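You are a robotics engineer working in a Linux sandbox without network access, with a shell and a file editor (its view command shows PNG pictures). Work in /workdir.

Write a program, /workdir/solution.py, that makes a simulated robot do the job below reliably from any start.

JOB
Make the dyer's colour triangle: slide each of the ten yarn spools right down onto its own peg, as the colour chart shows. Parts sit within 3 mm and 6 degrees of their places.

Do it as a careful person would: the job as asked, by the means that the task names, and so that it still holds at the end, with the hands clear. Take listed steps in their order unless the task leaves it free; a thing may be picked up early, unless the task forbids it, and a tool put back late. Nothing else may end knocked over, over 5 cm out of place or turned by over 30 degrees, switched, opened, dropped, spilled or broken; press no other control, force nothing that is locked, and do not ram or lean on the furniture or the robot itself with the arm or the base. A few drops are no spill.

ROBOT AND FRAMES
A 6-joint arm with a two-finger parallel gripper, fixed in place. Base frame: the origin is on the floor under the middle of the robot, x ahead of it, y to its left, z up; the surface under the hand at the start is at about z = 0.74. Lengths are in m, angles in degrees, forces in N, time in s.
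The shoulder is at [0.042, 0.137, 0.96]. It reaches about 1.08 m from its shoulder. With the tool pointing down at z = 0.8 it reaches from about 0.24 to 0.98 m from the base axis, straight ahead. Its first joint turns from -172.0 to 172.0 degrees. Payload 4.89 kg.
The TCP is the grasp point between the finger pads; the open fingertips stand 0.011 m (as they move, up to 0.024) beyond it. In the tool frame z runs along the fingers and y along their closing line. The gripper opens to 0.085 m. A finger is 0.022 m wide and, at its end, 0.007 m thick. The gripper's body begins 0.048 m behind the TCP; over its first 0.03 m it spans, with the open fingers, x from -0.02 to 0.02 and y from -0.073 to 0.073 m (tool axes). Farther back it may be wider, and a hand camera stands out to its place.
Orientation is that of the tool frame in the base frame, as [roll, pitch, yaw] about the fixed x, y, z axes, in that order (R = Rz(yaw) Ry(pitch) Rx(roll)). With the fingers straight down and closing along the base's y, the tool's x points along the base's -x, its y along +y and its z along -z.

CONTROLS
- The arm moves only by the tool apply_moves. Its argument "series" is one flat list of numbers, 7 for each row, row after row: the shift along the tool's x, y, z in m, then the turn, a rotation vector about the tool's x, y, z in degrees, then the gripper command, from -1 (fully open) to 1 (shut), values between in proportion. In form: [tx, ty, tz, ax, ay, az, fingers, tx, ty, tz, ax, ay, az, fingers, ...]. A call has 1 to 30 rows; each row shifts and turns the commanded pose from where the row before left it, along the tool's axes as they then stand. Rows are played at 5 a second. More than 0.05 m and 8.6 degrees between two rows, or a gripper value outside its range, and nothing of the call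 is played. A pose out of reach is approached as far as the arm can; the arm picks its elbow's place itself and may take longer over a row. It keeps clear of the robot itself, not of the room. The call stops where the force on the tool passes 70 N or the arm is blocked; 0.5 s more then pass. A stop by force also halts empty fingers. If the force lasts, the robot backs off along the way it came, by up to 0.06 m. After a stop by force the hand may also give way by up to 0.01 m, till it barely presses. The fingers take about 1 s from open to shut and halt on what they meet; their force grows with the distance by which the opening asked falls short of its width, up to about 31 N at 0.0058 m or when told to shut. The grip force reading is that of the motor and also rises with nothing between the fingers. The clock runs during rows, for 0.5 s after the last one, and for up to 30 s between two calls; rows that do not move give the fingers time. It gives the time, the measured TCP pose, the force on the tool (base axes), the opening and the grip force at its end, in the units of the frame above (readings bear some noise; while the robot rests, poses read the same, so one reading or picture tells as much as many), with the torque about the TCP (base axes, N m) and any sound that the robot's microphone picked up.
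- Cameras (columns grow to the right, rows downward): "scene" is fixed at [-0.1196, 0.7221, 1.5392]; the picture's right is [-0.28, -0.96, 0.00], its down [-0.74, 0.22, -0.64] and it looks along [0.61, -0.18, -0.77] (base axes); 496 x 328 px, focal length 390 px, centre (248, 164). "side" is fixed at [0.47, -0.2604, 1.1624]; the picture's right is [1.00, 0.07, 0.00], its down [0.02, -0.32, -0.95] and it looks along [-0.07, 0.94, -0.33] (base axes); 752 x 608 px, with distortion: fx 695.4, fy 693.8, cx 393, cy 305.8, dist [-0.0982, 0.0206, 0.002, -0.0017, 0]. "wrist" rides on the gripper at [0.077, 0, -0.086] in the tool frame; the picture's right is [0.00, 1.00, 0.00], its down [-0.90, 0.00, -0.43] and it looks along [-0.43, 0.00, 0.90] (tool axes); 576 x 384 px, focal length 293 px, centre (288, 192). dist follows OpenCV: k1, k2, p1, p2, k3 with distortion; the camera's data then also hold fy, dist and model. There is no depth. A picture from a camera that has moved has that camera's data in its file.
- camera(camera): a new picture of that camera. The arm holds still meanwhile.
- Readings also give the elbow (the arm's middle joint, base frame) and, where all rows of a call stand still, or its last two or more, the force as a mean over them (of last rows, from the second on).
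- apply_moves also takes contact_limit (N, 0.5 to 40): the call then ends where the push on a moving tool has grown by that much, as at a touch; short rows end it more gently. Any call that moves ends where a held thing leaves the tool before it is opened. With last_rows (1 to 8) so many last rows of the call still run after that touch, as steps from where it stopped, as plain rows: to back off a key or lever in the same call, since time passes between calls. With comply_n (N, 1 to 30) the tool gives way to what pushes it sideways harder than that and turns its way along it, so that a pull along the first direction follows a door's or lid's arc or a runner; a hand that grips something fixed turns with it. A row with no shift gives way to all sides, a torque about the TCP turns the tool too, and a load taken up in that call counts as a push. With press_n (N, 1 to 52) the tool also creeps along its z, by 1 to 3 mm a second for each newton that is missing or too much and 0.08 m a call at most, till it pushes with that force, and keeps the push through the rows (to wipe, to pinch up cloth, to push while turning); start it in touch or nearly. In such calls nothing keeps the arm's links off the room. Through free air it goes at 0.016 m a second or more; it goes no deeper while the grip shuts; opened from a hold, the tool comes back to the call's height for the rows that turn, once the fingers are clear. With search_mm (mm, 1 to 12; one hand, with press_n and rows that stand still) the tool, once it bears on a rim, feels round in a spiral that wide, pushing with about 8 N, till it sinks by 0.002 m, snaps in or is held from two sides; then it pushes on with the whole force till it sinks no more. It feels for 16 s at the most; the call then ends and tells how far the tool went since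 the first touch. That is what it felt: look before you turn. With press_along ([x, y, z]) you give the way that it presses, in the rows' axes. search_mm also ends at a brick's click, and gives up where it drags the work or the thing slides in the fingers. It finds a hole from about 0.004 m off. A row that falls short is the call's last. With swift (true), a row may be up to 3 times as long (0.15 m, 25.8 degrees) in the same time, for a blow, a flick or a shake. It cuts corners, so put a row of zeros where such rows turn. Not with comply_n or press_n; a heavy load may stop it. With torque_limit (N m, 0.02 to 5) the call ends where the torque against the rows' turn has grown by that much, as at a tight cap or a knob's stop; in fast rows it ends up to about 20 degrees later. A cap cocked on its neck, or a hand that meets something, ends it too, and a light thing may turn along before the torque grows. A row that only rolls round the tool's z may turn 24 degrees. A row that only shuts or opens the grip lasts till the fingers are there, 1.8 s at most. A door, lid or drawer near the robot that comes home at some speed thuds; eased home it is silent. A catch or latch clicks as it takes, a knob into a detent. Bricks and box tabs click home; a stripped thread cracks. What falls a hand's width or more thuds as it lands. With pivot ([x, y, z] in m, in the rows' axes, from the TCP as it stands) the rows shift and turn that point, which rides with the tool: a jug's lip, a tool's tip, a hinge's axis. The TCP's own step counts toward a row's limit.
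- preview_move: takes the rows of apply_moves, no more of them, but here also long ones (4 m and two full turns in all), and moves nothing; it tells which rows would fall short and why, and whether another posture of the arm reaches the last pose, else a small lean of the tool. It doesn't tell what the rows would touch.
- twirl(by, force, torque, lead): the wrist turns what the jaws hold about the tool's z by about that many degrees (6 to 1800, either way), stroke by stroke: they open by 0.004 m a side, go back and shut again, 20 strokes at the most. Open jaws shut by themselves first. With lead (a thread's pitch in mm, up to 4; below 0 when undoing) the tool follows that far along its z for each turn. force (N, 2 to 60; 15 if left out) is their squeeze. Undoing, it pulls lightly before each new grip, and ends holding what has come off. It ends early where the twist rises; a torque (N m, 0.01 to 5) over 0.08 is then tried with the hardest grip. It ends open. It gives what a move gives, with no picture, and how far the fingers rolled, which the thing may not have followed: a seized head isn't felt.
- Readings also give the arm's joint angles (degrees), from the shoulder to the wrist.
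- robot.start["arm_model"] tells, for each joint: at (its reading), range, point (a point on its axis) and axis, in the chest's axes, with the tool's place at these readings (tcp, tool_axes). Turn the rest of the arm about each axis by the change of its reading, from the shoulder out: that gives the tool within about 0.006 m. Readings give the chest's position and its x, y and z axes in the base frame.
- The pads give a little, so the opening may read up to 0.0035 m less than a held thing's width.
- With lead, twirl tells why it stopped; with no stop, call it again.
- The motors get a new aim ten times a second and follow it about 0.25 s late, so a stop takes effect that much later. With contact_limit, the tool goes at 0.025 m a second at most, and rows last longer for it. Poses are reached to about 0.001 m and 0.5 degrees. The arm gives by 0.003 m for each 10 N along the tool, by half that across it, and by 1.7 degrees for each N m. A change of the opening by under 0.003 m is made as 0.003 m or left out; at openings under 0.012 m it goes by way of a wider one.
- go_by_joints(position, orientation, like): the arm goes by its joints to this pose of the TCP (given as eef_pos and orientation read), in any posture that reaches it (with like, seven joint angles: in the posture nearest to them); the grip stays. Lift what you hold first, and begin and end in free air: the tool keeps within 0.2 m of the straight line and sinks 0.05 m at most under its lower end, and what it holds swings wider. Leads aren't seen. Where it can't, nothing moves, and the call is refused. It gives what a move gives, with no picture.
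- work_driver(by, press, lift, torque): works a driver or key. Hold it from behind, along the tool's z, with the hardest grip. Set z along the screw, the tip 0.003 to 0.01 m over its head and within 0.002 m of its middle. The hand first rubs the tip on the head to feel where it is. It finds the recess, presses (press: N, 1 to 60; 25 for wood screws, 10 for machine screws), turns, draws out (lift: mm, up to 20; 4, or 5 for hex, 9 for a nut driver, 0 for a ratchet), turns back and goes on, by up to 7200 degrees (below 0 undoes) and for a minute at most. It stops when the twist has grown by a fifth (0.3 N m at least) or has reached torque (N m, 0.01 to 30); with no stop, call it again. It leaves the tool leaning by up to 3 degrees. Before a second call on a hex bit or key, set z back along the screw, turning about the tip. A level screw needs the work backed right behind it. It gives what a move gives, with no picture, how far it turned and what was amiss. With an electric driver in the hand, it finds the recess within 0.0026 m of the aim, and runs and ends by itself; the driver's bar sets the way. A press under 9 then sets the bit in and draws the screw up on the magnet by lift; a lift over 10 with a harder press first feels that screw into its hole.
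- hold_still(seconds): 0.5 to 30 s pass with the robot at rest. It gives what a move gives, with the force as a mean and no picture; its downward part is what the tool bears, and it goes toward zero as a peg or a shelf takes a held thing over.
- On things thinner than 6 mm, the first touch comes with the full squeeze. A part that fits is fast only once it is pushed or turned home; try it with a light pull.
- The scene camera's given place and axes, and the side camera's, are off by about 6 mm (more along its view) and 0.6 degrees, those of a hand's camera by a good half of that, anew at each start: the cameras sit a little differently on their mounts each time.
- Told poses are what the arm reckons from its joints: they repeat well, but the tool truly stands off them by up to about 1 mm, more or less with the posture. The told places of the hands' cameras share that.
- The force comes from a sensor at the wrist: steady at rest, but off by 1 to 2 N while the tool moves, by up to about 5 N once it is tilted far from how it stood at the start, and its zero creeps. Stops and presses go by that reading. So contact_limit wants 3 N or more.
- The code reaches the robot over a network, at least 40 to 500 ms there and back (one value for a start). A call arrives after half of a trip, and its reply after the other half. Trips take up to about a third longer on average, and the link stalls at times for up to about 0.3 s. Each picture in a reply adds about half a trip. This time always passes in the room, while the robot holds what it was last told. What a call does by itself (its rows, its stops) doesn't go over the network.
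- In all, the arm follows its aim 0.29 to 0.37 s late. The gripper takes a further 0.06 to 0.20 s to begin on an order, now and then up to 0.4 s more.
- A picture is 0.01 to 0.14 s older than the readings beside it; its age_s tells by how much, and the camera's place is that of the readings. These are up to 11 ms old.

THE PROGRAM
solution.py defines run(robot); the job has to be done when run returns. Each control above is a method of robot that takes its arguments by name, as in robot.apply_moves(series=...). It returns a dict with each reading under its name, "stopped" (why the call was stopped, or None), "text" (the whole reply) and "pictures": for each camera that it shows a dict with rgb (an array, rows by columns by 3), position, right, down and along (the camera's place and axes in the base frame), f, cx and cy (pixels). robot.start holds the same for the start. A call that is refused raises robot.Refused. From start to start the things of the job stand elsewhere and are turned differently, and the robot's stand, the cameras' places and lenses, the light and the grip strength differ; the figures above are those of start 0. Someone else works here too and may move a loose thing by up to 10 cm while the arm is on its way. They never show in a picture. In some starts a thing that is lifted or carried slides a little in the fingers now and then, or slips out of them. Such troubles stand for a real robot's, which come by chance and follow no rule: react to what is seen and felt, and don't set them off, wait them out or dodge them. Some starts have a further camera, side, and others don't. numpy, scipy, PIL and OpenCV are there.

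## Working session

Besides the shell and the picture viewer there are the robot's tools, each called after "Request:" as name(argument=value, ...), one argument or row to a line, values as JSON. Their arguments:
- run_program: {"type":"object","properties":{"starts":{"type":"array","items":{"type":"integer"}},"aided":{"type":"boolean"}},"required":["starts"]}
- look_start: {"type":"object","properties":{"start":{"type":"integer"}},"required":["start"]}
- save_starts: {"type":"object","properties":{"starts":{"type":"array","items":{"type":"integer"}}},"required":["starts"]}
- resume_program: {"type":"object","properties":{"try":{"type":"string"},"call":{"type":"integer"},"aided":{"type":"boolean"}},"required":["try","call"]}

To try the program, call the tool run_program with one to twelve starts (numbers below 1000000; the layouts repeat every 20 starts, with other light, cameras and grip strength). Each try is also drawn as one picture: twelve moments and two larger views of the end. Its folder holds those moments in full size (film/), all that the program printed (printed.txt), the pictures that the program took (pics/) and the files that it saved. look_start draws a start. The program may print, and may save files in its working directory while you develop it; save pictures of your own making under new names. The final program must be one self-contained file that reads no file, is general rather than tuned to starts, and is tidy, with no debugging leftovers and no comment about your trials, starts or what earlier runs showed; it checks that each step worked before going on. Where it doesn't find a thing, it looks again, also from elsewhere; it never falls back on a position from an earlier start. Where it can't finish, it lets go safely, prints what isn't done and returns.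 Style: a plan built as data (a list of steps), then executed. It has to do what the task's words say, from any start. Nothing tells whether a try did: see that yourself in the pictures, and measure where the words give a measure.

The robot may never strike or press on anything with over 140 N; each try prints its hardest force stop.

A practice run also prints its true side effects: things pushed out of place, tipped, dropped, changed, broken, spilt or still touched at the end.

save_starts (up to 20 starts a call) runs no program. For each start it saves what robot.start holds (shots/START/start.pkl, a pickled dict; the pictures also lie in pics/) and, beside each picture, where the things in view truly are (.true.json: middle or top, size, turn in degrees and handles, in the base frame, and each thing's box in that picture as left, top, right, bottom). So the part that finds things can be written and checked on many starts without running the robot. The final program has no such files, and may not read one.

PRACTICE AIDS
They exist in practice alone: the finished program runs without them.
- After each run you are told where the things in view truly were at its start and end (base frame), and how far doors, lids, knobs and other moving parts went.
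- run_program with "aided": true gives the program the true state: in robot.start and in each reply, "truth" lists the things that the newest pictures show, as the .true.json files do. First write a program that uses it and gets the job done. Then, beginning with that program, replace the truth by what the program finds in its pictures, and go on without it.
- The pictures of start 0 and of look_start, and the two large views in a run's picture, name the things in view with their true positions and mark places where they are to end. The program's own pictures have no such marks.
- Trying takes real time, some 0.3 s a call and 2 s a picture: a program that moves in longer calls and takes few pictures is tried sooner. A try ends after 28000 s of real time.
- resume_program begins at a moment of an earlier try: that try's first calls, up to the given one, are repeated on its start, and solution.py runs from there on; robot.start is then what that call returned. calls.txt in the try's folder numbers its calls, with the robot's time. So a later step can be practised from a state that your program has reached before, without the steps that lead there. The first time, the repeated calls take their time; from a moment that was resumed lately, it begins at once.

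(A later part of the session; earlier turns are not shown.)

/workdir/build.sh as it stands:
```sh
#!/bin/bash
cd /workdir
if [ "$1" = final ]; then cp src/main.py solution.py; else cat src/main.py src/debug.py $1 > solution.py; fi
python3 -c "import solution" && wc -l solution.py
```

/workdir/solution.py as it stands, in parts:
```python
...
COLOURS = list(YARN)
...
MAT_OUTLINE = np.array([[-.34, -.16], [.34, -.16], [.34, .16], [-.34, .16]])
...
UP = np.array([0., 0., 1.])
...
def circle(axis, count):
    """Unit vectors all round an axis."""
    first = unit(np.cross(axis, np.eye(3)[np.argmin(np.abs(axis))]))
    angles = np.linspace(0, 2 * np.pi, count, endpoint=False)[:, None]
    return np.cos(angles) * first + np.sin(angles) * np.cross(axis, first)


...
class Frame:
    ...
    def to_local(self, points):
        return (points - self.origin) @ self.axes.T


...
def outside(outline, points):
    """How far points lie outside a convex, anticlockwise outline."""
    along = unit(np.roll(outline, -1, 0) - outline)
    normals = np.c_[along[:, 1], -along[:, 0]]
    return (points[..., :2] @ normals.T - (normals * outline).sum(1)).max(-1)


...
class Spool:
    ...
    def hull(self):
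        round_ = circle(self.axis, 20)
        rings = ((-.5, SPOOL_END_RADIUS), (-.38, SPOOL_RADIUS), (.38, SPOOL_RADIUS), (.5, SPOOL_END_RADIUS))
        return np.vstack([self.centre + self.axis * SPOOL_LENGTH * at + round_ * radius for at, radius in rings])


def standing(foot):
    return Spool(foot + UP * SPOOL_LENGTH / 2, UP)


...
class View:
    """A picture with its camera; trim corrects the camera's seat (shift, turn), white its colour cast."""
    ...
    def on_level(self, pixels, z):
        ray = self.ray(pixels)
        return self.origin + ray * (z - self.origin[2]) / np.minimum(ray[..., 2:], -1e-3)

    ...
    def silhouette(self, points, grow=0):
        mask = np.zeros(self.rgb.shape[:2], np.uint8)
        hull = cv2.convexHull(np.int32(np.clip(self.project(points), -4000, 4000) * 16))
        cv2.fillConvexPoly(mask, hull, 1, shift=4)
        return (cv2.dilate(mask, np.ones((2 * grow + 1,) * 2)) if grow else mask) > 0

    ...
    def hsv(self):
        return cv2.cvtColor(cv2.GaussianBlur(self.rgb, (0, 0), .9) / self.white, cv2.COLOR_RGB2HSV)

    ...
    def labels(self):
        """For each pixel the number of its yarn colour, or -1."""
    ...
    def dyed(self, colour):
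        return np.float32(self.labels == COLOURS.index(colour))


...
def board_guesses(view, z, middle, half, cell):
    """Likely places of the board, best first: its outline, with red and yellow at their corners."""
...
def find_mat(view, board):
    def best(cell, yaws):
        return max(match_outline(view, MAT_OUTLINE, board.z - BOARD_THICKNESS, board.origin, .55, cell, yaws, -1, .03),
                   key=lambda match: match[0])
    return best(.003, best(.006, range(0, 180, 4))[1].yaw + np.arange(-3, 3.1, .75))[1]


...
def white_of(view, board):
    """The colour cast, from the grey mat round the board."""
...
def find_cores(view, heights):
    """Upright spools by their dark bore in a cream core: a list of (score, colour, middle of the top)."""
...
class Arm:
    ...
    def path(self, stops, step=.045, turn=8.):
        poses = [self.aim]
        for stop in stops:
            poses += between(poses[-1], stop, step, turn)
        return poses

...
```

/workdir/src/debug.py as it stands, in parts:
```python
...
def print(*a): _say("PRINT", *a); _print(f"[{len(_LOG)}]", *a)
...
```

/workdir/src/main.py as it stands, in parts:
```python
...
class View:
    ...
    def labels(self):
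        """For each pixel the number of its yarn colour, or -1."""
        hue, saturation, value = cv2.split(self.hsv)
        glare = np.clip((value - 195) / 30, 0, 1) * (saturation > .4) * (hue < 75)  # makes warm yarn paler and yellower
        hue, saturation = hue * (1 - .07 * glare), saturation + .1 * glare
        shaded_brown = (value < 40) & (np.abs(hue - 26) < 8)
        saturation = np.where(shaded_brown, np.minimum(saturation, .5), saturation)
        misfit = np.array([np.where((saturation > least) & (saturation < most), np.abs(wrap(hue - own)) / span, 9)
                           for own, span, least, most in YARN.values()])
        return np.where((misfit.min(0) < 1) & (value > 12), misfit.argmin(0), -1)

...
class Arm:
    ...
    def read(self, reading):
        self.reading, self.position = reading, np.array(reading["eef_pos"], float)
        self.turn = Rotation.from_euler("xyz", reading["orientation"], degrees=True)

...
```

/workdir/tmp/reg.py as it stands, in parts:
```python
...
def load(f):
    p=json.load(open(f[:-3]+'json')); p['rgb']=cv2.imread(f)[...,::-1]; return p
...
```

View /workdir/tmp/missed.png

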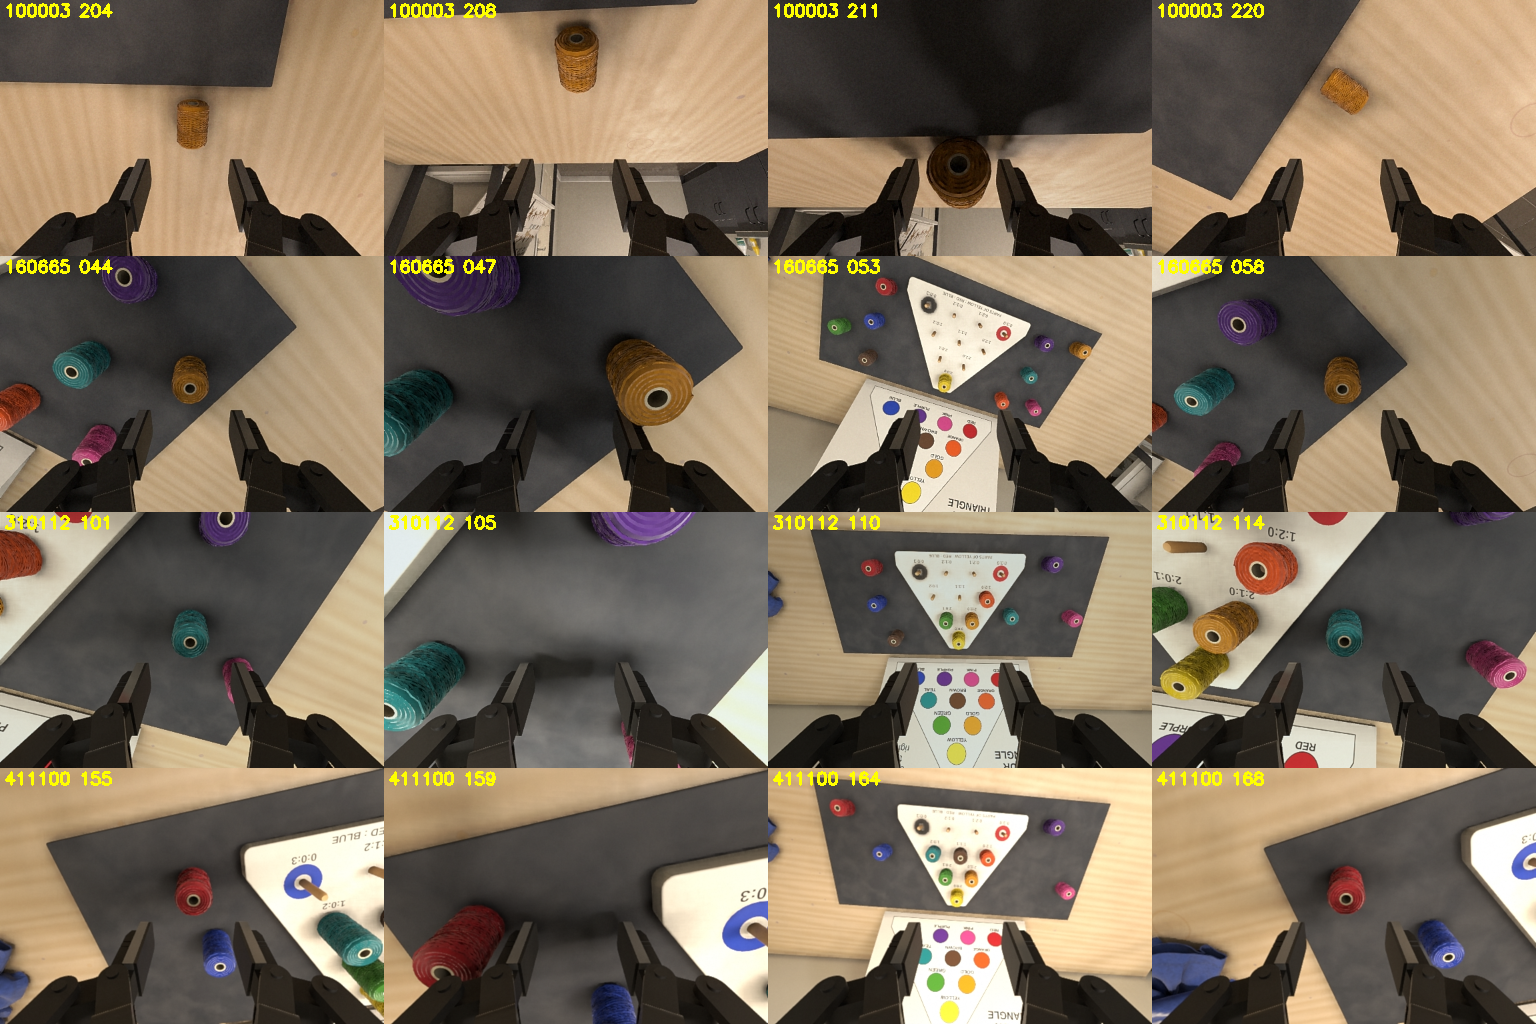

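```bash
cd /workdir && sed -n '175,215p' runs/025_start100003/calls.txt | tr '\n' ';'; echo; python3 - <<'EOF'
import cv2,numpy as np
d="025_start100003"
ns=["208","211","217","227","230","233","240","243","247"]
r=[]
for n in ns:
    p=cv2.imread(f'runs/{d}/pics/{n}_wrist.png'); cv2.putText(p,f'{n}',(4,16),0,.55,(0,255,255),2); r.append(cv2.resize(p,(480,320)))
cv2.imwrite('tmp/missed2.png',np.vstack([np.hstack(r[k:k+3]) for k in (0,3,6)]))
EOF
cat src/debug.py
```

```text
175 268.6 s apply_moves;176 271.4 s apply_moves;177 271.8 s camera;178 273.3 s apply_moves;179 275.1 s apply_moves;180 275.5 s preview_move;181 280.3 s apply_moves;182 280.7 s camera;183 283.7 s preview_move;184 287.3 s apply_moves;185 287.7 s camera;186 288.5 s preview_move;187 291.2 s apply_moves;188 291.6 s camera;189 292.2 s preview_move;190 296.3 s apply_moves;191 296.7 s camera;192 299.4 s preview_move;193 305.3 s apply_moves;194 305.7 s camera;195 307.6 s apply_moves;196 310.4 s apply_moves;197 310.8 s camera;198 312.9 s apply_moves;199 313.3 s preview_move;200 315.9 s apply_moves;201 316.4 s preview_move;202 320.5 s apply_moves;203 320.9 s camera;204 323.9 s preview_move;205 327.4 s apply_moves;206 327.8 s camera;207 329.8 s apply_moves;208 332.6 s apply_moves;209 332.9 s camera;210 335.2 s apply_moves;211 335.7 s preview_move;212 339.2 s apply_moves;213 339.6 s camera;214 341.5 s apply_moves;215 341.9 s camera;


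# ======== development logging (not part of the final program)
import pickle as _pk, traceback as _tb
_LOG, _TXT, _CAP = [], [], 650
class _Cap(Exception): pass
_print = print
def _say(*a): _TXT.append(f"[{len(_LOG)}] " + " ".join(str(x) for x in a))
def print(*a): _say("PRINT", *a); _print(f"[{len(_LOG)}]", *a)
def _mm(v): return np.round(np.asarray(v, float) * 1000, 1).tolist()
class _Rec:
    def __init__(s, r): s.r, s.start, s.Refused = r, r.start, r.Refused; s.truth = {}; s.note(r.start)
    def note(s, rep):
        for t in rep.get("truth") or []: s.truth[t["name"].split()[0] if "spool" in t["name"] else t["name"]] = t
    def __getattr__(s, name):
        def call(**kw):
            rep = getattr(s.r, name)(**kw)
            _LOG.append((name, kw, {k: (v if k != "pictures" else {c: {a: b for a, b in p.items() if a != "rgb"} for c, p in v.items()}) for k, v in rep.items()}))
            s.note(rep)
            if rep.get("clock", 0) > _CAP: raise _Cap()
            if rep.get("stopped") and "as much as was asked" not in rep["stopped"]: _say("STOP", rep["stopped"], rep.get("eef_pos"), rep.get("grip_width"))
            if name == "preview_move" and "short" in rep["text"]: _say("preview", rep["text"][:160])
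            if name == "apply_moves" and any(w in rep["text"] for w in ("sound", "thud", "heard", "microphone")): _say("SOUND", rep["text"].splitlines()[-1], rep.get("sound"))
            return rep
        return call
def _wrap(owner, name, show):
    f = getattr(owner, name) if owner else globals()[name]
    def g(*a, **k):
        r = f(*a, **k)
        try: _say(name, show(r, *a, **k))
        except Exception as e: _say(name, "logerr", repr(e))
        return r
    setattr(owner, name, g) if owner else globals().__setitem__(name, g)
def _sp(s): return None if s is None else (_mm(s.centre), np.round(s.axis, 2).tolist())
def _tr(d, c):
    t = d.robot.truth.get(c); return t and (t["centre"], t["tilt"], t["yaw"])
def _held(h): return _mm(h.centre), round(tilt_to_stand(h), 1)
def _trheld(d):
    t = d.robot.truth.get(d.holding); return t and (_mm((np.array(t["centre"]) - d.arm.pose.position) @ d.arm.pose.axes), t["tilt"])
_wrap(None, "fit_trim", lambda r, *a: (len(a[0]), _mm(r[0][:3]), np.degrees(r[0][3:]).round(2).tolist(), _mm(r[1].origin), round(r[1].yaw, 2), _mm(r[2])))
_wrap(None, "fit_board", lambda r, *a: (_mm(r[0].origin), round(r[0].yaw, 2), round(float(r[1]), 2)))
_wrap(None, "fit_gripped", lambda r, *a: (_held(r[0]), bool(r[1]), bool(r[2])))
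_wrap(None, "fit_outlines", lambda r, *a: (len(a[0]), _sp(r[0]), round(float(r[1]), 2)))
_wrap(Dyer, "overlap", lambda r, *a: round(float(r), 2))
_wrap(Dyer, "stands", lambda r, *a: bool(r))
_wrap(Dyer, "unmoved", lambda r, *a: bool(r))
_wrap(Arm, "feel_in", lambda r, *a: "FEEL")
_wrap(None, "find_chart", lambda r, *a: (round(r[0], 1), _mm(r[1].origin), r[1].yaw))
_wrap(None, "find_mat", lambda r, *a: (_mm(r.origin), r.yaw))
_wrap(Dyer, "survey", lambda r, d: sorted(set(COLOURS) - set(d.world.spools)))
_wrap(Dyer, "approach", lambda r, d, c: (c, _sp(d.world.spools.get(c)), r and (_mm(r.take(d.world.spools[c]).centre), round(wrap(r.heading - bearing(r.position))), round(r.tilt), _mm(d.arm.opening), _mm(d.room(r, c))), "true", _tr(d, c)))
_wrap(Dyer, "take", lambda r, d, c, *a: (c, _held(d.held), d.arm.reading["grip_width"], d.arm.reading["clock"]))
_wrap(Dyer, "measure_held", lambda r, d, v: (bool(r), _held(d.held), "true", _trheld(d)))
_wrap(Dyer, "slide_down", lambda r, d, c, *a, **k: (c, bool(r), "foot", _mm(d.arm.pose.carry(d.held).foot - peg_foot(d.world.board, c)), d.arm.reading["force"], "BAD" * (not r)))
_wrap(Dyer, "correct_aim", lambda r, d, *a: _mm(d.aim_offset))
_wrap(Dyer, "set_down", lambda r, d: (_mm(d.arm.aim.position), round(d.arm.aim.tilt)))
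_wrap(Dyer, "inspect", lambda r, d: (r, {c[:3]: _mm(np.linalg.norm(s.foot - peg_foot(d.world.board, c))) for c, s in d.world.spools.items()}))
_run = run
def run(robot):
    for _c in ("scene", "wrist"):
        if _c not in robot.start.setdefault("pictures", {}): robot.start["pictures"][_c] = robot.camera(camera=_c)["pictures"][_c]
    try: _run(_Rec(robot))
    except _Cap: print('CAP')
    except Exception: _say(_tb.format_exc()); raise
    finally:
        _pk.dump((_LOG, {k: v for k, v in robot.start.items() if k != "pictures"}), open("log.pkl", "wb")); open("log.txt", "w").write("\n".join(_TXT).replace("np.float64", "") + "\n")
```

View /workdir/tmp/missed2.png

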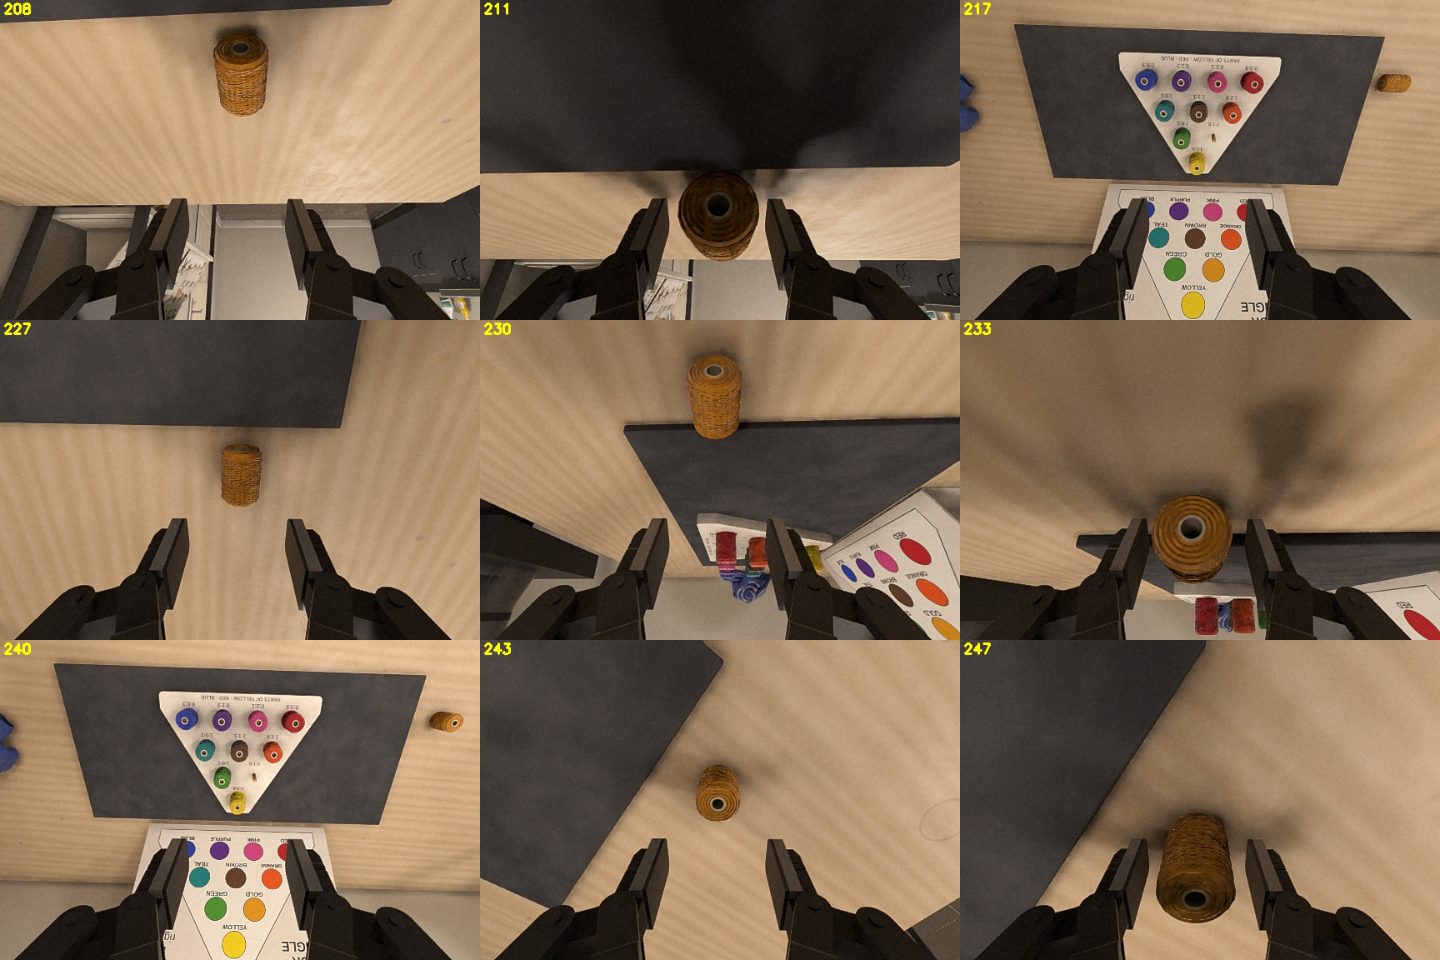

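```bash
cd /workdir && python3 - <<'EOF'
import json,cv2,numpy as np
from solution import *
d="runs/025_start100003/pics/"
for n,c in (("211",(285,255)),("233",(278,255)),("247",(283,270))):
    p=json.load(open(d+n+"_wrist.json")); p["rgb"]=cv2.imread(d+n+"_wrist.png")[...,::-1]
    for w in ([1.05,1,.95],):
        v=View(p,white=np.array(w))
        m=np.zeros(v.labels.shape,np.uint8); cv2.circle(m,c,40,1,-1); m=m>0
        print(n,{(COLOURS+['none'])[k]:round(float((v.labels[m]==k).mean()),2) for k in set(v.labels[m].tolist())}, np.percentile(v.hsv[m],[10,50,90],axis=0).round(2).tolist())
EOF
ls runs | tail -70 | tr '\n' ' '
```

```text
211 {'yellow': 0.0, 'gold': 0.36, 'orange': 0.0, 'brown': 0.47, 'none': 0.16} [[26.11, 0.54, 23.07], [30.3, 0.91, 38.19], [33.48, 0.96, 49.85]]
233 {'yellow': 0.0, 'gold': 0.82, 'brown': 0.02, 'none': 0.16} [[32.03, 0.38, 73.98], [33.13, 0.83, 95.63], [34.45, 0.89, 113.19]]
247 {'gold': 0.94, 'brown': 0.01, 'none': 0.05} [[30.47, 0.74, 53.75], [32.62, 0.84, 72.9], [34.4, 0.9, 85.34]]
017_start19 018_start1047 018_start1168 018_start1289 018_start200 018_start321 018_start442 018_start563 018_start684 018_start805 018_start926 020_start3010 020_start3131 020_start3252 020_start3373 020_start3494 020_start3615 020_start3736 020_start3857 020_start3978 020_start4099 020_start4200 020_start4323 021_start50001 021_start51002 021_start52004 021_start53005 021_start54006 021_start55007 021_start56008 021_start57009 021_start58013 021_start59017 021_start60000 021_start61019 022_start50001 022_start57009 022_start59017 023_start50001 023_start51002 023_start57009 023_start59017 024_start50001 024_start563 024_start57009 024_start59017 025_start100003 025_start110113 025_start120220 025_start130324 025_start140441 025_start150542 025_start160665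 025_start170766 025_start180887 025_start190988 025_start201009 025_start211110 026_start300011 026_start310112 026_start320214 026_start330315 026_start340416 026_start350517 026_start360618 026_start370719 026_start380803 026_start390913 026_start401004 026_start411100 
```

```bash
cd /workdir && cat > tmp/dark.py <<'EOF'
import json,cv2,glob,numpy as np,sys
sys.path.insert(0,'/workdir')
from solution import *
from multiprocessing import Pool
def one(f):
    p=json.load(open(f))
    if p["position"][2]>.875: return None
    p["rgb"]=cv2.imread(f[:-4]+"png")[...,::-1]
    v=View(p,white=np.array([1.05,1,.95]))
    low=p["position"][2]<.84
    m=np.zeros(v.labels.shape,np.uint8); cv2.circle(m,(285,255 if low else 268),36,1,-1); m=m>0
    h=v.hsv[m]; lab=np.bincount(v.labels[m]+1,minlength=11)/m.sum()
    return f,low,np.median(h,0),lab,h
if __name__=="__main__":
    fs=[f for f in sorted(glob.glob('runs/0*/pics/*_wrist.json'))]
    print(len(fs))
    with Pool(8) as P: R=[r for r in P.map(one,fs,50) if r]
    import pickle; pickle.dump(R,open('tmp/dark.pkl','wb'))
    print(len(R),sum(r[1] for r in R))
    print("warm hues, dark:")
    for f,low,md,lab,h in sorted(R,key=lambda r:r[2][2]):
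        if 15<md[0]<40 and md[2]<50 and md[1]>.25: print(f[5:-11],'low' if low else '',md.round(2),'gold %.2f brown %.2f orange %.2f none %.2f'%(lab[2],lab[5],lab[4],lab[0]))
EOF
python3 tmp/dark.py | awk 'NR<=70'
```

```text
10097
1345 50
warm hues, dark:
012_start11/pics/354 low [27.7   0.65 27.58] gold 0.02 brown 0.76 orange 0.00 none 0.23
012_start11/pics/375 low [27.91  0.6  32.22] gold 0.01 brown 0.76 orange 0.00 none 0.22
025_start100003/pics/211 low [30.41  0.91 37.78] gold 0.33 brown 0.47 orange 0.00 none 0.19
013_start77/pics/210  [24.68  0.48 38.86] gold 0.00 brown 0.91 orange 0.01 none 0.08
013_start77/pics/179  [25.17  0.48 39.73] gold 0.01 brown 0.92 orange 0.00 none 0.07
018_start1047/pics/109  [22.99  0.39 42.75] gold 0.00 brown 0.88 orange 0.00 none 0.12
020_start3373/pics/212 low [32.63  0.91 45.12] gold 0.67 brown 0.15 orange 0.00 none 0.17
020_start4323/pics/207 low [33.71  0.83 46.43] gold 0.62 brown 0.14 orange 0.00 none 0.23
026_start390913/pics/206 low [32.87  0.82 48.58] gold 0.61 brown 0.16 orange 0.00 none 0.23
012_start11/pics/332  [30.19  0.53 48.92] gold 0.44 brown 0.52 orange 0.00 none 0.03
018_start563/pics/219 low [32.34  0.85 49.23] gold 0.68 brown 0.12 orange 0.00 none 0.19
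024_start563/pics/213 low [32.4   0.84 49.55] gold 0.67 brown 0.11 orange 0.01 none 0.20
024_start57009/pics/139  [24.18  0.37 49.86] gold 0.00 brown 0.87 orange 0.00 none 0.12
```

```bash
cd /workdir && python3 - <<'EOF'
import pickle,numpy as np,cv2
from solution import COLOURS
R=pickle.load(open('tmp/dark.pkl','rb'))
for f,low,md,lab,h in R:
    if low and 15<md[0]<40 and md[2]<50:
        d=h[(h[:,2]<40)&(abs(h[:,0]-26)<8)]
        print(f[5:-11],len(d),'sat pct',np.percentile(d[:,1],[10,25,50,75,90]).round(2),'hue',np.percentile(d[:,0],[10,50,90]).round(0))
print()
L=[r for r in R if r[1]]
ims=[]
for f,low,md,lab,h in sorted(L,key=lambda r:r[3][1:].max())[:18]:
    k=lab[1:].argmax(); print(f[5:-11],COLOURS[k],round(lab[k+1],2),md.round(2))
    p=cv2.resize(cv2.imread(f[:-4]+'png'),(288,192)); cv2.putText(p,f'{f[5:-11].replace("start","").replace("/pics","")} {COLOURS[k]} {lab[k+1]:.2f}',(2,12),0,.42,(0,255,255),1); ims.append(p)
cv2.imwrite('tmp/low.png',np.vstack([np.hstack(ims[k:k+6]) for k in (0,6,12)]))
EOF
```

```text
012_start11/pics/354 2680 sat pct [0.49 0.65 0.7  0.74 0.78] hue [25. 27. 29.]
012_start11/pics/375 2850 sat pct [0.48 0.58 0.63 0.67 0.7 ] hue [25. 27. 30.]
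018_start563/pics/219 607 sat pct [0.49 0.65 0.9  0.95 0.96] hue [24. 30. 33.]
020_start3373/pics/212 818 sat pct [0.76 0.92 0.94 0.96 0.98] hue [26. 30. 32.]
020_start4323/pics/207 754 sat pct [0.87 0.91 0.94 0.96 0.97] hue [27. 31. 33.]
024_start563/pics/213 508 sat pct [0.52 0.81 0.92 0.95 0.97] hue [23. 29. 32.]
025_start100003/pics/211 2140 sat pct [0.72 0.9  0.93 0.95 0.97] hue [25. 29. 32.]
026_start390913/pics/206 728 sat pct [0.63 0.88 0.93 0.95 0.96] hue [27. 31. 33.]

014_start7/pics/152 teal 0.41 [53.24  0.51 51.61]
014_start2/pics/160 orange 0.44 [30.18  0.62 85.34]
014_start10/pics/138 orange 0.44 [23.17  0.59 70.36]
012_start15/pics/249 orange 0.45 [27.31  0.62 74.23]
014_start7/pics/199 teal 0.45 [64.99  0.51 55.23]
014_start5/pics/184 red 0.46 [13.56  0.65 62.1 ]
025_start100003/pics/211 brown 0.47 [30.41  0.91 37.78]
014_start5/pics/264 teal 0.5 [162.53   0.54  44.68]
012_start11/pics/467 blue 0.5 [230.89   0.58  49.5 ]
012_start9/pics/081 gold 0.5 [36.41  0.6  57.16]
010_start7/pics/146 teal 0.52 [171.41   0.53  43.26]
012_start12/pics/178 teal 0.53 [176.52   0.49  41.68]
012_start14/pics/243 teal 0.55 [182.69   0.51  42.39]
026_start390913/pics/206 gold 0.61 [32.87  0.82 48.58]
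020_start4323/pics/207 gold 0.62 [33.71  0.83 46.43]
013_start3/pics/243 gold 0.65 [34.26  0.83 51.06]
026_start380803/pics/206 gold 0.67 [37.13  0.76 54.49]
020_start3373/pics/212 gold 0.67 [32.63  0.91 45.12]
```

View /workdir/tmp/low.png

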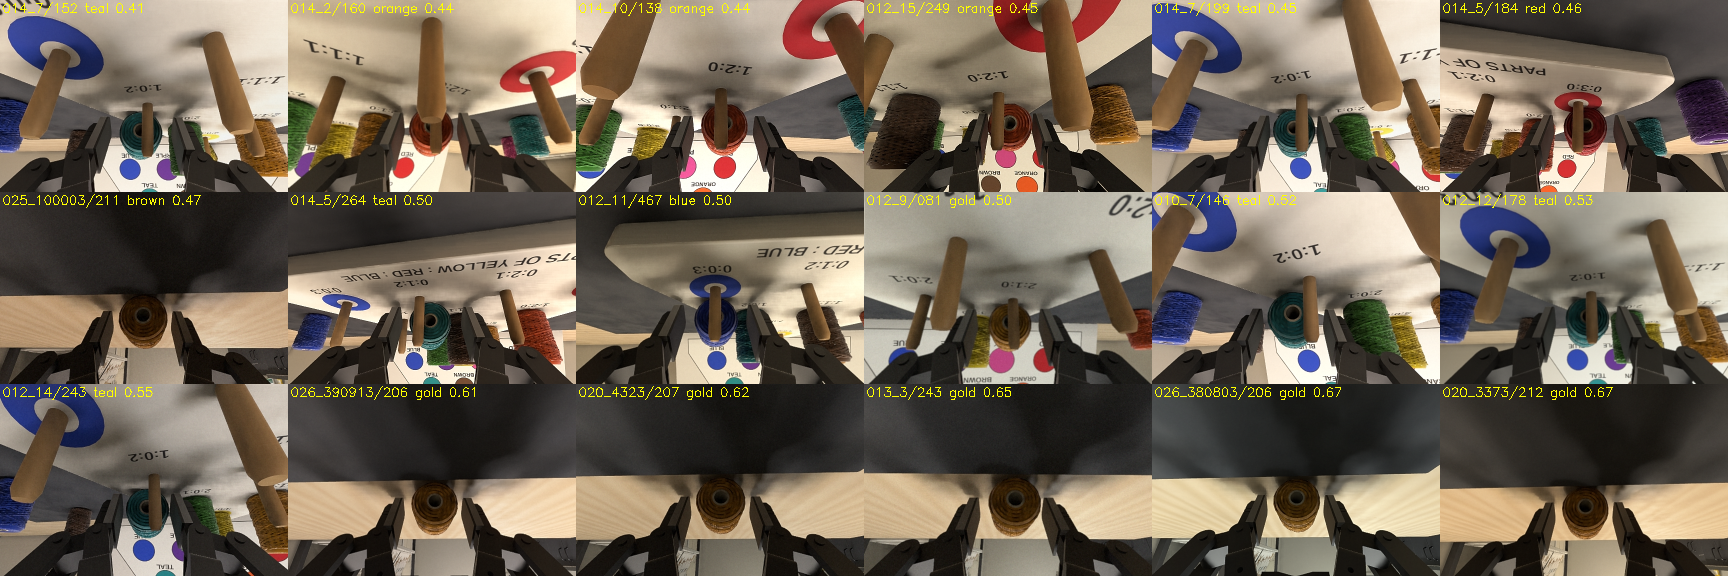

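```bash
cd /workdir && cp src/main.py tmp/final_v7.py && python3 - <<'EOF'
s=open('src/main.py').read()
old="shaded_brown = (value < 40) & (np.abs(hue - 26) < 8)\n"
assert s.count(old)==1
open('src/main.py','w').write(s.replace(old,"shaded_brown = (value < 40) & (np.abs(hue - 26) < 8) & (saturation < .83)\n"))
EOF
./build.sh final && cp tmp/dark.pkl tmp/dark_old.pkl && python3 tmp/dark.py | awk 'NR<=20' && python3 - <<'EOF'
import pickle,numpy as np
A={r[0]:r[3] for r in pickle.load(open('/workdir/tmp/dark_old.pkl','rb'))}; B={r[0]:r[3] for r in pickle.load(open('/workdir/tmp/dark.pkl','rb'))}
d=np.array([B[k][A[k][1:].argmax()+1]-A[k][1:].max() for k in A]); ks=list(A)
for i in np.argsort(d)[:5]: print(ks[i],round(d[i],3))
EOF
```

```text
1442 solution.py
10097
1345 50
warm hues, dark:
012_start11/pics/354 low [27.7   0.65 27.58] gold 0.02 brown 0.75 orange 0.00 none 0.23
012_start11/pics/375 low [27.91  0.6  32.22] gold 0.01 brown 0.76 orange 0.00 none 0.22
025_start100003/pics/211 low [30.41  0.91 37.78] gold 0.69 brown 0.04 orange 0.03 none 0.24
013_start77/pics/210  [24.68  0.48 38.86] gold 0.00 brown 0.91 orange 0.01 none 0.08
013_start77/pics/179  [25.17  0.48 39.73] gold 0.01 brown 0.92 orange 0.00 none 0.07
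018_start1047/pics/109  [22.99  0.39 42.75] gold 0.00 brown 0.88 orange 0.00 none 0.12
020_start3373/pics/212 low [32.63  0.91 45.12] gold 0.82 brown 0.00 orange 0.00 none 0.17
020_start4323/pics/207 low [33.71  0.83 46.43] gold 0.78 brown 0.02 orange 0.00 none 0.19
026_start390913/pics/206 low [32.87  0.82 48.58] gold 0.74 brown 0.05 orange 0.00 none 0.21
012_start11/pics/332  [30.19  0.53 48.92] gold 0.44 brown 0.52 orange 0.00 none 0.03
018_start563/pics/219 low [32.34  0.85 49.23] gold 0.75 brown 0.04 orange 0.01 none 0.20
024_start563/pics/213 low [32.4   0.84 49.55] gold 0.74 brown 0.03 orange 0.02 none 0.21
024_start57009/pics/139  [24.18  0.37 49.86] gold 0.00 brown 0.87 orange 0.00 none 0.12
runs/025_start100003/pics/211_wrist.json -0.429
runs/012_start11/pics/354_wrist.json -0.01
runs/012_start11/pics/332_wrist.json -0.002
runs/020_start3373/pics/091_wrist.json -0.001
runs/021_start56008/pics/160_wrist.json 0.0
```

```bash
cd /workdir && python3 - <<'EOF'
import json,cv2,numpy as np,glob
from solution import *
pal=np.array([(0,255,255),(0,170,255),(0,200,0),(0,90,255),(40,70,120),(160,160,0),(0,0,220),(180,100,255),(200,0,150),(255,0,0),(255,255,255)],np.uint8)
fs=["025_start100003/pics/217","025_start100003/pics/227","025_start100003/pics/233","026_start310112/pics/110","026_start411100/pics/164","025_start160665/pics/058"]
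r=[]
for f in fs:
    p=json.load(open(f'runs/{f}_wrist.json')); b=cv2.imread(f'runs/{f}_wrist.png'); p["rgb"]=b[...,::-1]
    v=View(p,white=np.array([1.05,1,.95]))
    r.append(cv2.resize(np.vstack([b,pal[v.labels]]),(432,576)))
cv2.imwrite('tmp/lab.png',np.vstack([np.hstack(r[:3]),np.hstack(r[3:])]))
EOF
```

```text
(no output)
```

View /workdir/tmp/lab.png

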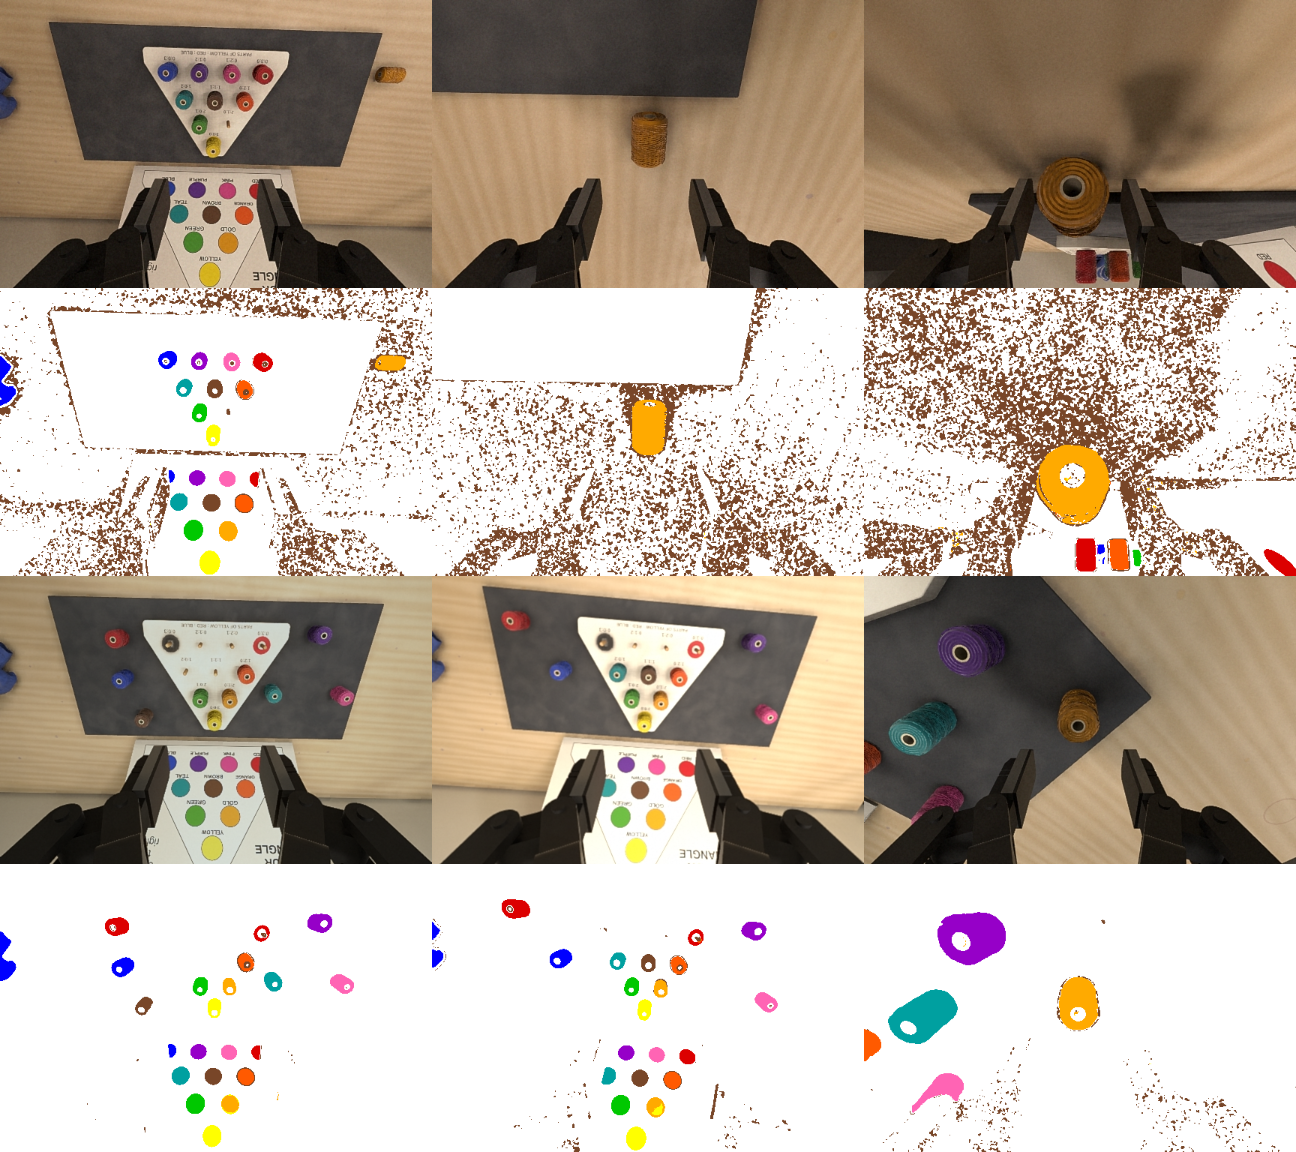

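```bash
cd /workdir && cat src/drop.py; cat > tmp/wood.py <<'EOF'
import json,cv2,glob,numpy as np,sys
sys.path.insert(0,'/workdir')
from solution import *
from multiprocessing import Pool
def load(f):
    p=json.load(open(f)); p["rgb"]=cv2.imread(f[:-4]+"png")[...,::-1]; return p
def one(d):
    fs=sorted(glob.glob(d+'/pics/*_wrist.json'))
    ps=[(f,json.load(open(f))) for f in fs]
    high=[f for f,p in ps if p["position"][2]>1.2 and p["along"][2]<-.8]
    if len(high)<2: return
    v=View(load(high[0]),white=np.array([1.05,1,.95]))
    b=board_guesses(v,.767,v.on_level(v.middle,.767),.5,.006)[0][1]
    w=white_of(v,b); v=View(load(high[1]),white=w); mat=find_mat(v,b)
    out=[]
    for f,p in ps[1:]:
        if p["position"][2]<.9: continue
        v=View(load(f),white=w)
        g=np.dstack(np.meshgrid(np.arange(0,576,2.),np.arange(0,210,2.))); P=v.on_level(g,.74); L=mat.to_local(P)
        o=outside(MAT_OUTLINE,L); m=(o>.03)&(o<.12)&(L[...,1]<.1)&(L[...,1]>-.25)
        if m.sum()<1500: continue
        dy=cv2.morphologyEx(cv2.morphologyEx(v.dyed("brown"),cv2.MORPH_CLOSE,np.ones((3,3))),cv2.MORPH_OPEN,np.ones((3,3)))
        hs=v.hsv[:210:2,::2][m]
        out.append((dy[:210:2,::2][m].mean(),*np.median(hs,0)))
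    br=[]
    for f,p in ps[1:]:
        if .86<p["position"][2]<.875:
            v=View(load(f),white=w); m=np.zeros(v.labels.shape,np.uint8); cv2.circle(m,(285,255),30,1,-1); m=m>0
            if (v.labels[m]==4).mean()>.6: br.append(np.median(v.hsv[m],0))
    v=View(load(high[1]),white=w); c=[t for _,c,t in find_cores(v,[.749+.046]) if c=="brown"]
    hv=np.percentile(v.hsv[v.silhouette(standing(c[0]-UP*.046).hull())&(v.labels==4)],[50,95],axis=0) if c else np.zeros((2,3))
    out=np.array(out)
    return d[5:],w.round(2),out[:,0].mean().round(2),out[:,0].max().round(2),np.median(out[:,1:],0).round(2),out[:,3].min().round(),'brown close',br and br[0].round(2),'high',hv.round(2).tolist()
if __name__=="__main__":
    with Pool(8) as P:
        for r in P.map(one,sorted(glob.glob('runs/02[0156]_*'))):
            if r: print(*r)
EOF
python3 tmp/wood.py | cut -c1-200
```

```text
# ======== practice only: lets go of the spool at random moments, to try the recovery
_rng = np.random.default_rng()
_drops = [0]
_CAP = 1500
_play = Arm.play
def _dropping(self, rows, goal, **guards):
    if self.opening == 0 and .026 < self.reading['grip_width'] < .05 and _drops[0] < 4 and not guards and len(rows) > 1 and _rng.random() < .22:
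        _drops[0] += 1
        k = int(_rng.integers(len(rows) // 3, len(rows)))
        rows = [list(r) for r in rows[:k + 2]]
        for r in rows[max(0, k - 1):]: r[6] = -.1
        self.read(self.robot.apply_moves(series=np.ravel(rows + [[0, 0, 0, 0, 0, 0, -.1]]).tolist()))
        self.read(self.robot.apply_moves(series=[0, 0, 0, 0, 0, 0, 1]))
        self.aim = self.pose
        print("DROP at", _mm(self.aim.position))
        return False
    return _play(self, rows, goal, **guards)
Arm.play = _dropping
020_start3010 [1.02 1.   0.98] 0.0 0.0 [ 37.98   0.3  221.14] 182.0 brown close [ 24.03   0.34 111.66] high [[24.14, 0.33, 100.45], [28.92, 0.36, 126.14]]
020_start3131 [1.04 0.99 0.97] 0.0 0.0 [ 38.59   0.27 187.5 ] 148.0 brown close [25.16  0.36 82.01] high [[24.58, 0.35, 75.69], [29.5, 0.4, 94.62]]
020_start3252 [1.06 0.99 0.94] 0.0 0.0 [ 38.19   0.27 202.06] 164.0 brown close [25.03  0.37 75.21] high [[24.66, 0.35, 88.25], [29.25, 0.39, 108.18]]
020_start3373 [1.09 1.   0.91] 0.0 0.0 [ 38.99   0.29 168.03] 147.0 brown close [26.1   0.39 70.56] high [[25.74, 0.35, 77.34], [29.87, 0.39, 95.89]]
020_start3494 [1.07 0.99 0.94] 0.0 0.0 [ 39.62   0.28 196.36] 139.0 brown close [25.23  0.37 73.84] high [[25.45, 0.36, 76.42], [27.99, 0.42, 99.94]]
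020_start3615 [1.02 0.99 0.98] 0.0 0.0 [ 37.38   0.26 218.69] 187.0 brown close [23.38  0.34 92.57] high [[24.0, 0.33, 94.91], [28.71, 0.38, 123.44]]
020_start3736 [1.03 1.01 0.96] 0.0 0.0 [ 37.46   0.26 216.23] 168.0 brown close [24.21  0.34 77.05] high [[24.48, 0.34, 91.15], [27.86, 0.39, 117.2]]
020_start3857 [1.09 0.99 0.92] 0.0 0.0 [4.5760e+01 2.2000e-01 2.2353e+02] 199.0 brown close [25.26  0.36 80.3 ] high [[25.16, 0.33, 97.8], [29.98, 0.38, 129.05]]
020_start3978 [1.06 0.99 0.95] 0.0 0.0 [ 39.86   0.26 217.66] 171.0 brown close [25.03  0.36 77.75] high [[24.61, 0.33, 85.65], [28.39, 0.39, 117.85]]
020_start4099 [1.1  0.99 0.9 ] 0.0 0.0 [ 40.84   0.23 208.51] 181.0 brown close [25.08  0.37 69.53] high [[25.13, 0.35, 92.48], [28.53, 0.38, 112.29]]
020_start4200 [1.03 1.   0.97] 0.0 0.0 [ 37.12   0.27 180.51] 155.0 brown close [24.29  0.38 63.98] high [[24.14, 0.35, 75.07], [28.97, 0.39, 101.1]]
020_start4323 [1.04 1.   0.96] 0.0 0.0 [ 38.67   0.27 174.58] 147.0 brown close [24.91  0.37 71.  ] high [[25.0, 0.35, 70.42], [28.97, 0.4, 88.07]]
021_start50001 [1.05 1.01 0.93] 0.0 0.0 [ 37.69   0.28 211.14] 177.0 brown close [24.68  0.37 80.9 ] high [[24.49, 0.33, 88.12], [29.71, 0.37, 118.22]]
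021_start51002 [1.05 1.01 0.95] 0.0 0.0 [ 38.17   0.26 204.51] 143.0 brown close [24.83  0.34 72.58] high [[24.49, 0.35, 88.1], [28.01, 0.38, 110.56]]
021_start52004 [1.07 0.99 0.94] 0.0 0.0 [ 39.54   0.25 200.09] 160.0 brown close [25.08  0.37 57.57] high [[25.02, 0.34, 76.88], [31.07, 0.39, 115.09]]
021_start53005 [1.07 0.99 0.95] 0.0 0.0 [ 38.74   0.29 164.56] 129.0 brown close [25.02  0.38 68.71] high [[24.97, 0.35, 69.65], [29.01, 0.42, 90.58]]
021_start54006 [1.09 0.99 0.93] 0.0 0.0 [ 39.09   0.28 184.73] 156.0 brown close [25.29  0.37 70.4 ] high [[25.5, 0.35, 76.48], [28.82, 0.41, 101.81]]
021_start55007 [1.06 1.01 0.93] 0.0 0.0 [ 39.11   0.24 208.44] 179.0 brown close [24.65  0.33 79.7 ] high [[25.0, 0.33, 76.76], [29.17, 0.39, 107.84]]
021_start56008 [1.06 1.   0.94] 0.0 0.0 [ 40.47   0.25 175.89] 150.0 brown close [24.89  0.36 80.52] high [[25.85, 0.37, 66.26], [29.14, 0.45, 84.57]]
021_start57009 [1.05 0.99 0.96] 0.0 0.0 [ 38.39   0.28 153.9 ] 130.0 brown close [25.08  0.4  59.12] high [[24.7, 0.36, 58.06], [28.92, 0.42, 84.32]]
021_start58013 [1. 1. 1.] 0.0 0.0 [ 37.04   0.29 215.58] 180.0 brown close [24.91  0.37 96.3 ] high [[23.98, 0.35, 76.63], [28.57, 0.38, 100.0]]
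021_start59017 [1.09 0.99 0.92] 0.0 0.0 [6.2810e+01 1.7000e-01 2.3298e+02] 204.0 brown close [ 24.49   0.34 105.01] high [[24.85, 0.34, 92.81], [29.06, 0.39, 123.51]]
021_start60000 [1.06 1.   0.94] 0.0 0.0 [ 38.34   0.26 193.21] 166.0 brown close [24.91  0.36 72.07] high [[24.97, 0.35, 79.58], [29.07, 0.38, 101.02]]
021_start61019 [0.97 1.01 1.02] 0.0 0.0 [ 36.81   0.27 182.3 ] 147.0 brown close [24.05  0.37 81.74] high [[24.07, 0.33, 87.96], [28.96, 0.37, 113.57]]
025_start100003 [1.08 0.98 0.93] 0.0 0.0 [ 38.66   0.29 163.26] 125.0 brown close [25.08  0.36 86.01] high [[25.12, 0.35, 60.6], [29.21, 0.43, 80.22]]
025_start110113 [1.08 0.99 0.93] 0.0 0.0 [ 39.04   0.28 195.76] 166.0 brown close [25.4   0.37 72.52] high [[25.2, 0.34, 87.18], [29.19, 0.39, 109.27]]
025_start120220 [1.08 1.   0.92] 0.0 0.0 [ 38.95   0.26 175.4 ] 139.0 brown close [25.58  0.39 57.87] high [[25.2, 0.36, 72.95], [28.22, 0.41, 99.04]]
025_start130324 [1.03 1.01 0.96] 0.0 0.0 [ 38.81   0.25 198.16] 161.0 brown close [26.11  0.37 57.09] high [[26.13, 0.34, 81.4], [30.82, 0.38, 114.85]]
025_start140441 [1.07 0.99 0.94] 0.0 0.0 [ 38.59   0.27 192.78] 152.0 brown close [24.23  0.36 87.96] high [[24.94, 0.35, 81.33], [28.21, 0.39, 100.22]]
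025_start150542 [1.09 0.99 0.92] 0.0 0.0 [ 40.42   0.24 161.67] 114.0 brown close [24.52  0.36 63.82] high [[24.88, 0.36, 61.93], [28.58, 0.43, 84.66]]
025_start160665 [1.03 1.   0.97] 0.0 0.0 [ 37.96   0.3  166.56] 136.0 brown close [24.76  0.39 59.77] high [[24.45, 0.35, 68.11], [28.07, 0.4, 88.19]]
025_start170766 [1.03 1.   0.97] 0.0 0.0 [ 37.85   0.28 181.78] 150.0 brown close [25.11  0.39 63.94] high [[24.27, 0.36, 70.17], [28.73, 0.41, 94.93]]
025_start180887 [1.04 0.99 0.97] 0.0 0.0 [ 38.68   0.26 204.41] 153.0 brown close [24.26  0.35 98.25] high [[24.51, 0.35, 74.91], [28.29, 0.39, 95.19]]
025_start190988 [1.03 0.99 0.98] 0.0 0.0 [ 38.33   0.29 215.65] 174.0 brown close [25.21  0.36 70.22] high [[24.48, 0.34, 90.11], [29.36, 0.39, 122.33]]
025_start201009 [1.02 0.98 1.  ] 0.0 0.0 [ 37.56   0.28 193.95] 151.0 brown close [23.83  0.35 95.44] high [[24.09, 0.34, 79.75], [29.17, 0.38, 103.5]]
025_start211110 [1.05 0.99 0.96] 0.0 0.0 [ 39.38   0.25 205.3 ] 171.0 brown close [25.02  0.34 93.99] high [[24.77, 0.35, 84.19], [28.37, 0.39, 107.04]]
026_start300011 [1.05 0.98 0.97] 0.0 0.0 [ 38.4    0.28 189.  ] 147.0 brown close [24.87  0.37 72.72] high [[25.05, 0.35, 78.32], [28.19, 0.38, 97.53]]
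026_start310112 [1.03 1.   0.97] 0.0 0.0 [ 39.88   0.25 193.87] 171.0 brown close [24.42  0.37 79.21] high [[24.53, 0.35, 82.77], [28.68, 0.39, 103.77]]
026_start320214 [1.07 1.01 0.92] 0.0 0.0 [ 38.74   0.27 195.96] 157.0 brown close [25.11  0.37 67.27] high [[25.1, 0.35, 75.74], [29.36, 0.4, 103.77]]
026_start330315 [1.03 1.   0.97] 0.0 0.0 [ 36.51   0.27 189.42] 142.0 brown close [23.78  0.36 69.95] high [[24.08, 0.35, 72.76], [29.21, 0.39, 100.03]]
026_start340416 [1.09 0.99 0.92] 0.0 0.0 [ 43.49   0.22 192.78] 175.0 brown close [24.71  0.37 70.12] high [[24.61, 0.35, 74.97], [28.92, 0.42, 98.98]]
026_start350517 [1.06 0.99 0.95] 0.0 0.0 [ 38.62   0.26 189.91] 152.0 brown close [24.64  0.35 81.17] high [[24.98, 0.35, 71.1], [29.69, 0.41, 100.86]]
026_start360618 [1.09 0.99 0.91] 0.0 0.0 [ 40.01   0.25 190.1 ] 164.0 brown close [25.2   0.37 77.78] high [[24.77, 0.35, 78.89], [28.54, 0.4, 99.35]]
026_start370719 [1. 1. 1.] 0.0 0.0 [ 37.55   0.27 209.77] 166.0 brown close [24.6   0.36 82.12] high [[24.66, 0.35, 90.99], [28.08, 0.39, 118.22]]
026_start380803 [0.98 1.01 1.01] 0.0 0.0 [ 37.26   0.29 204.51] 175.0 brown close [24.59  0.36 86.03] high [[24.75, 0.34, 87.18], [29.06, 0.39, 112.23]]
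026_start390913 [1.04 0.98 0.98] 0.0 0.0 [ 37.85   0.28 187.12] 161.0 brown close [25.01  0.37 85.37] high [[24.71, 0.35, 80.3], [28.76, 0.39, 103.13]]
026_start401004 [1.06 0.99 0.95] 0.0 0.0 [ 38.79   0.25 197.89] 146.0 brown close [24.57  0.35 61.28] high [[24.8, 0.34, 75.86], [30.87, 0.39, 117.52]]
026_start411100 [1.06 1.   0.94] 0.0 0.0 [ 38.38   0.27 200.67] 164.0 brown close [25.    0.36 95.03] high [[24.88, 0.34, 87.45], [28.78, 0.39, 110.88]]
```

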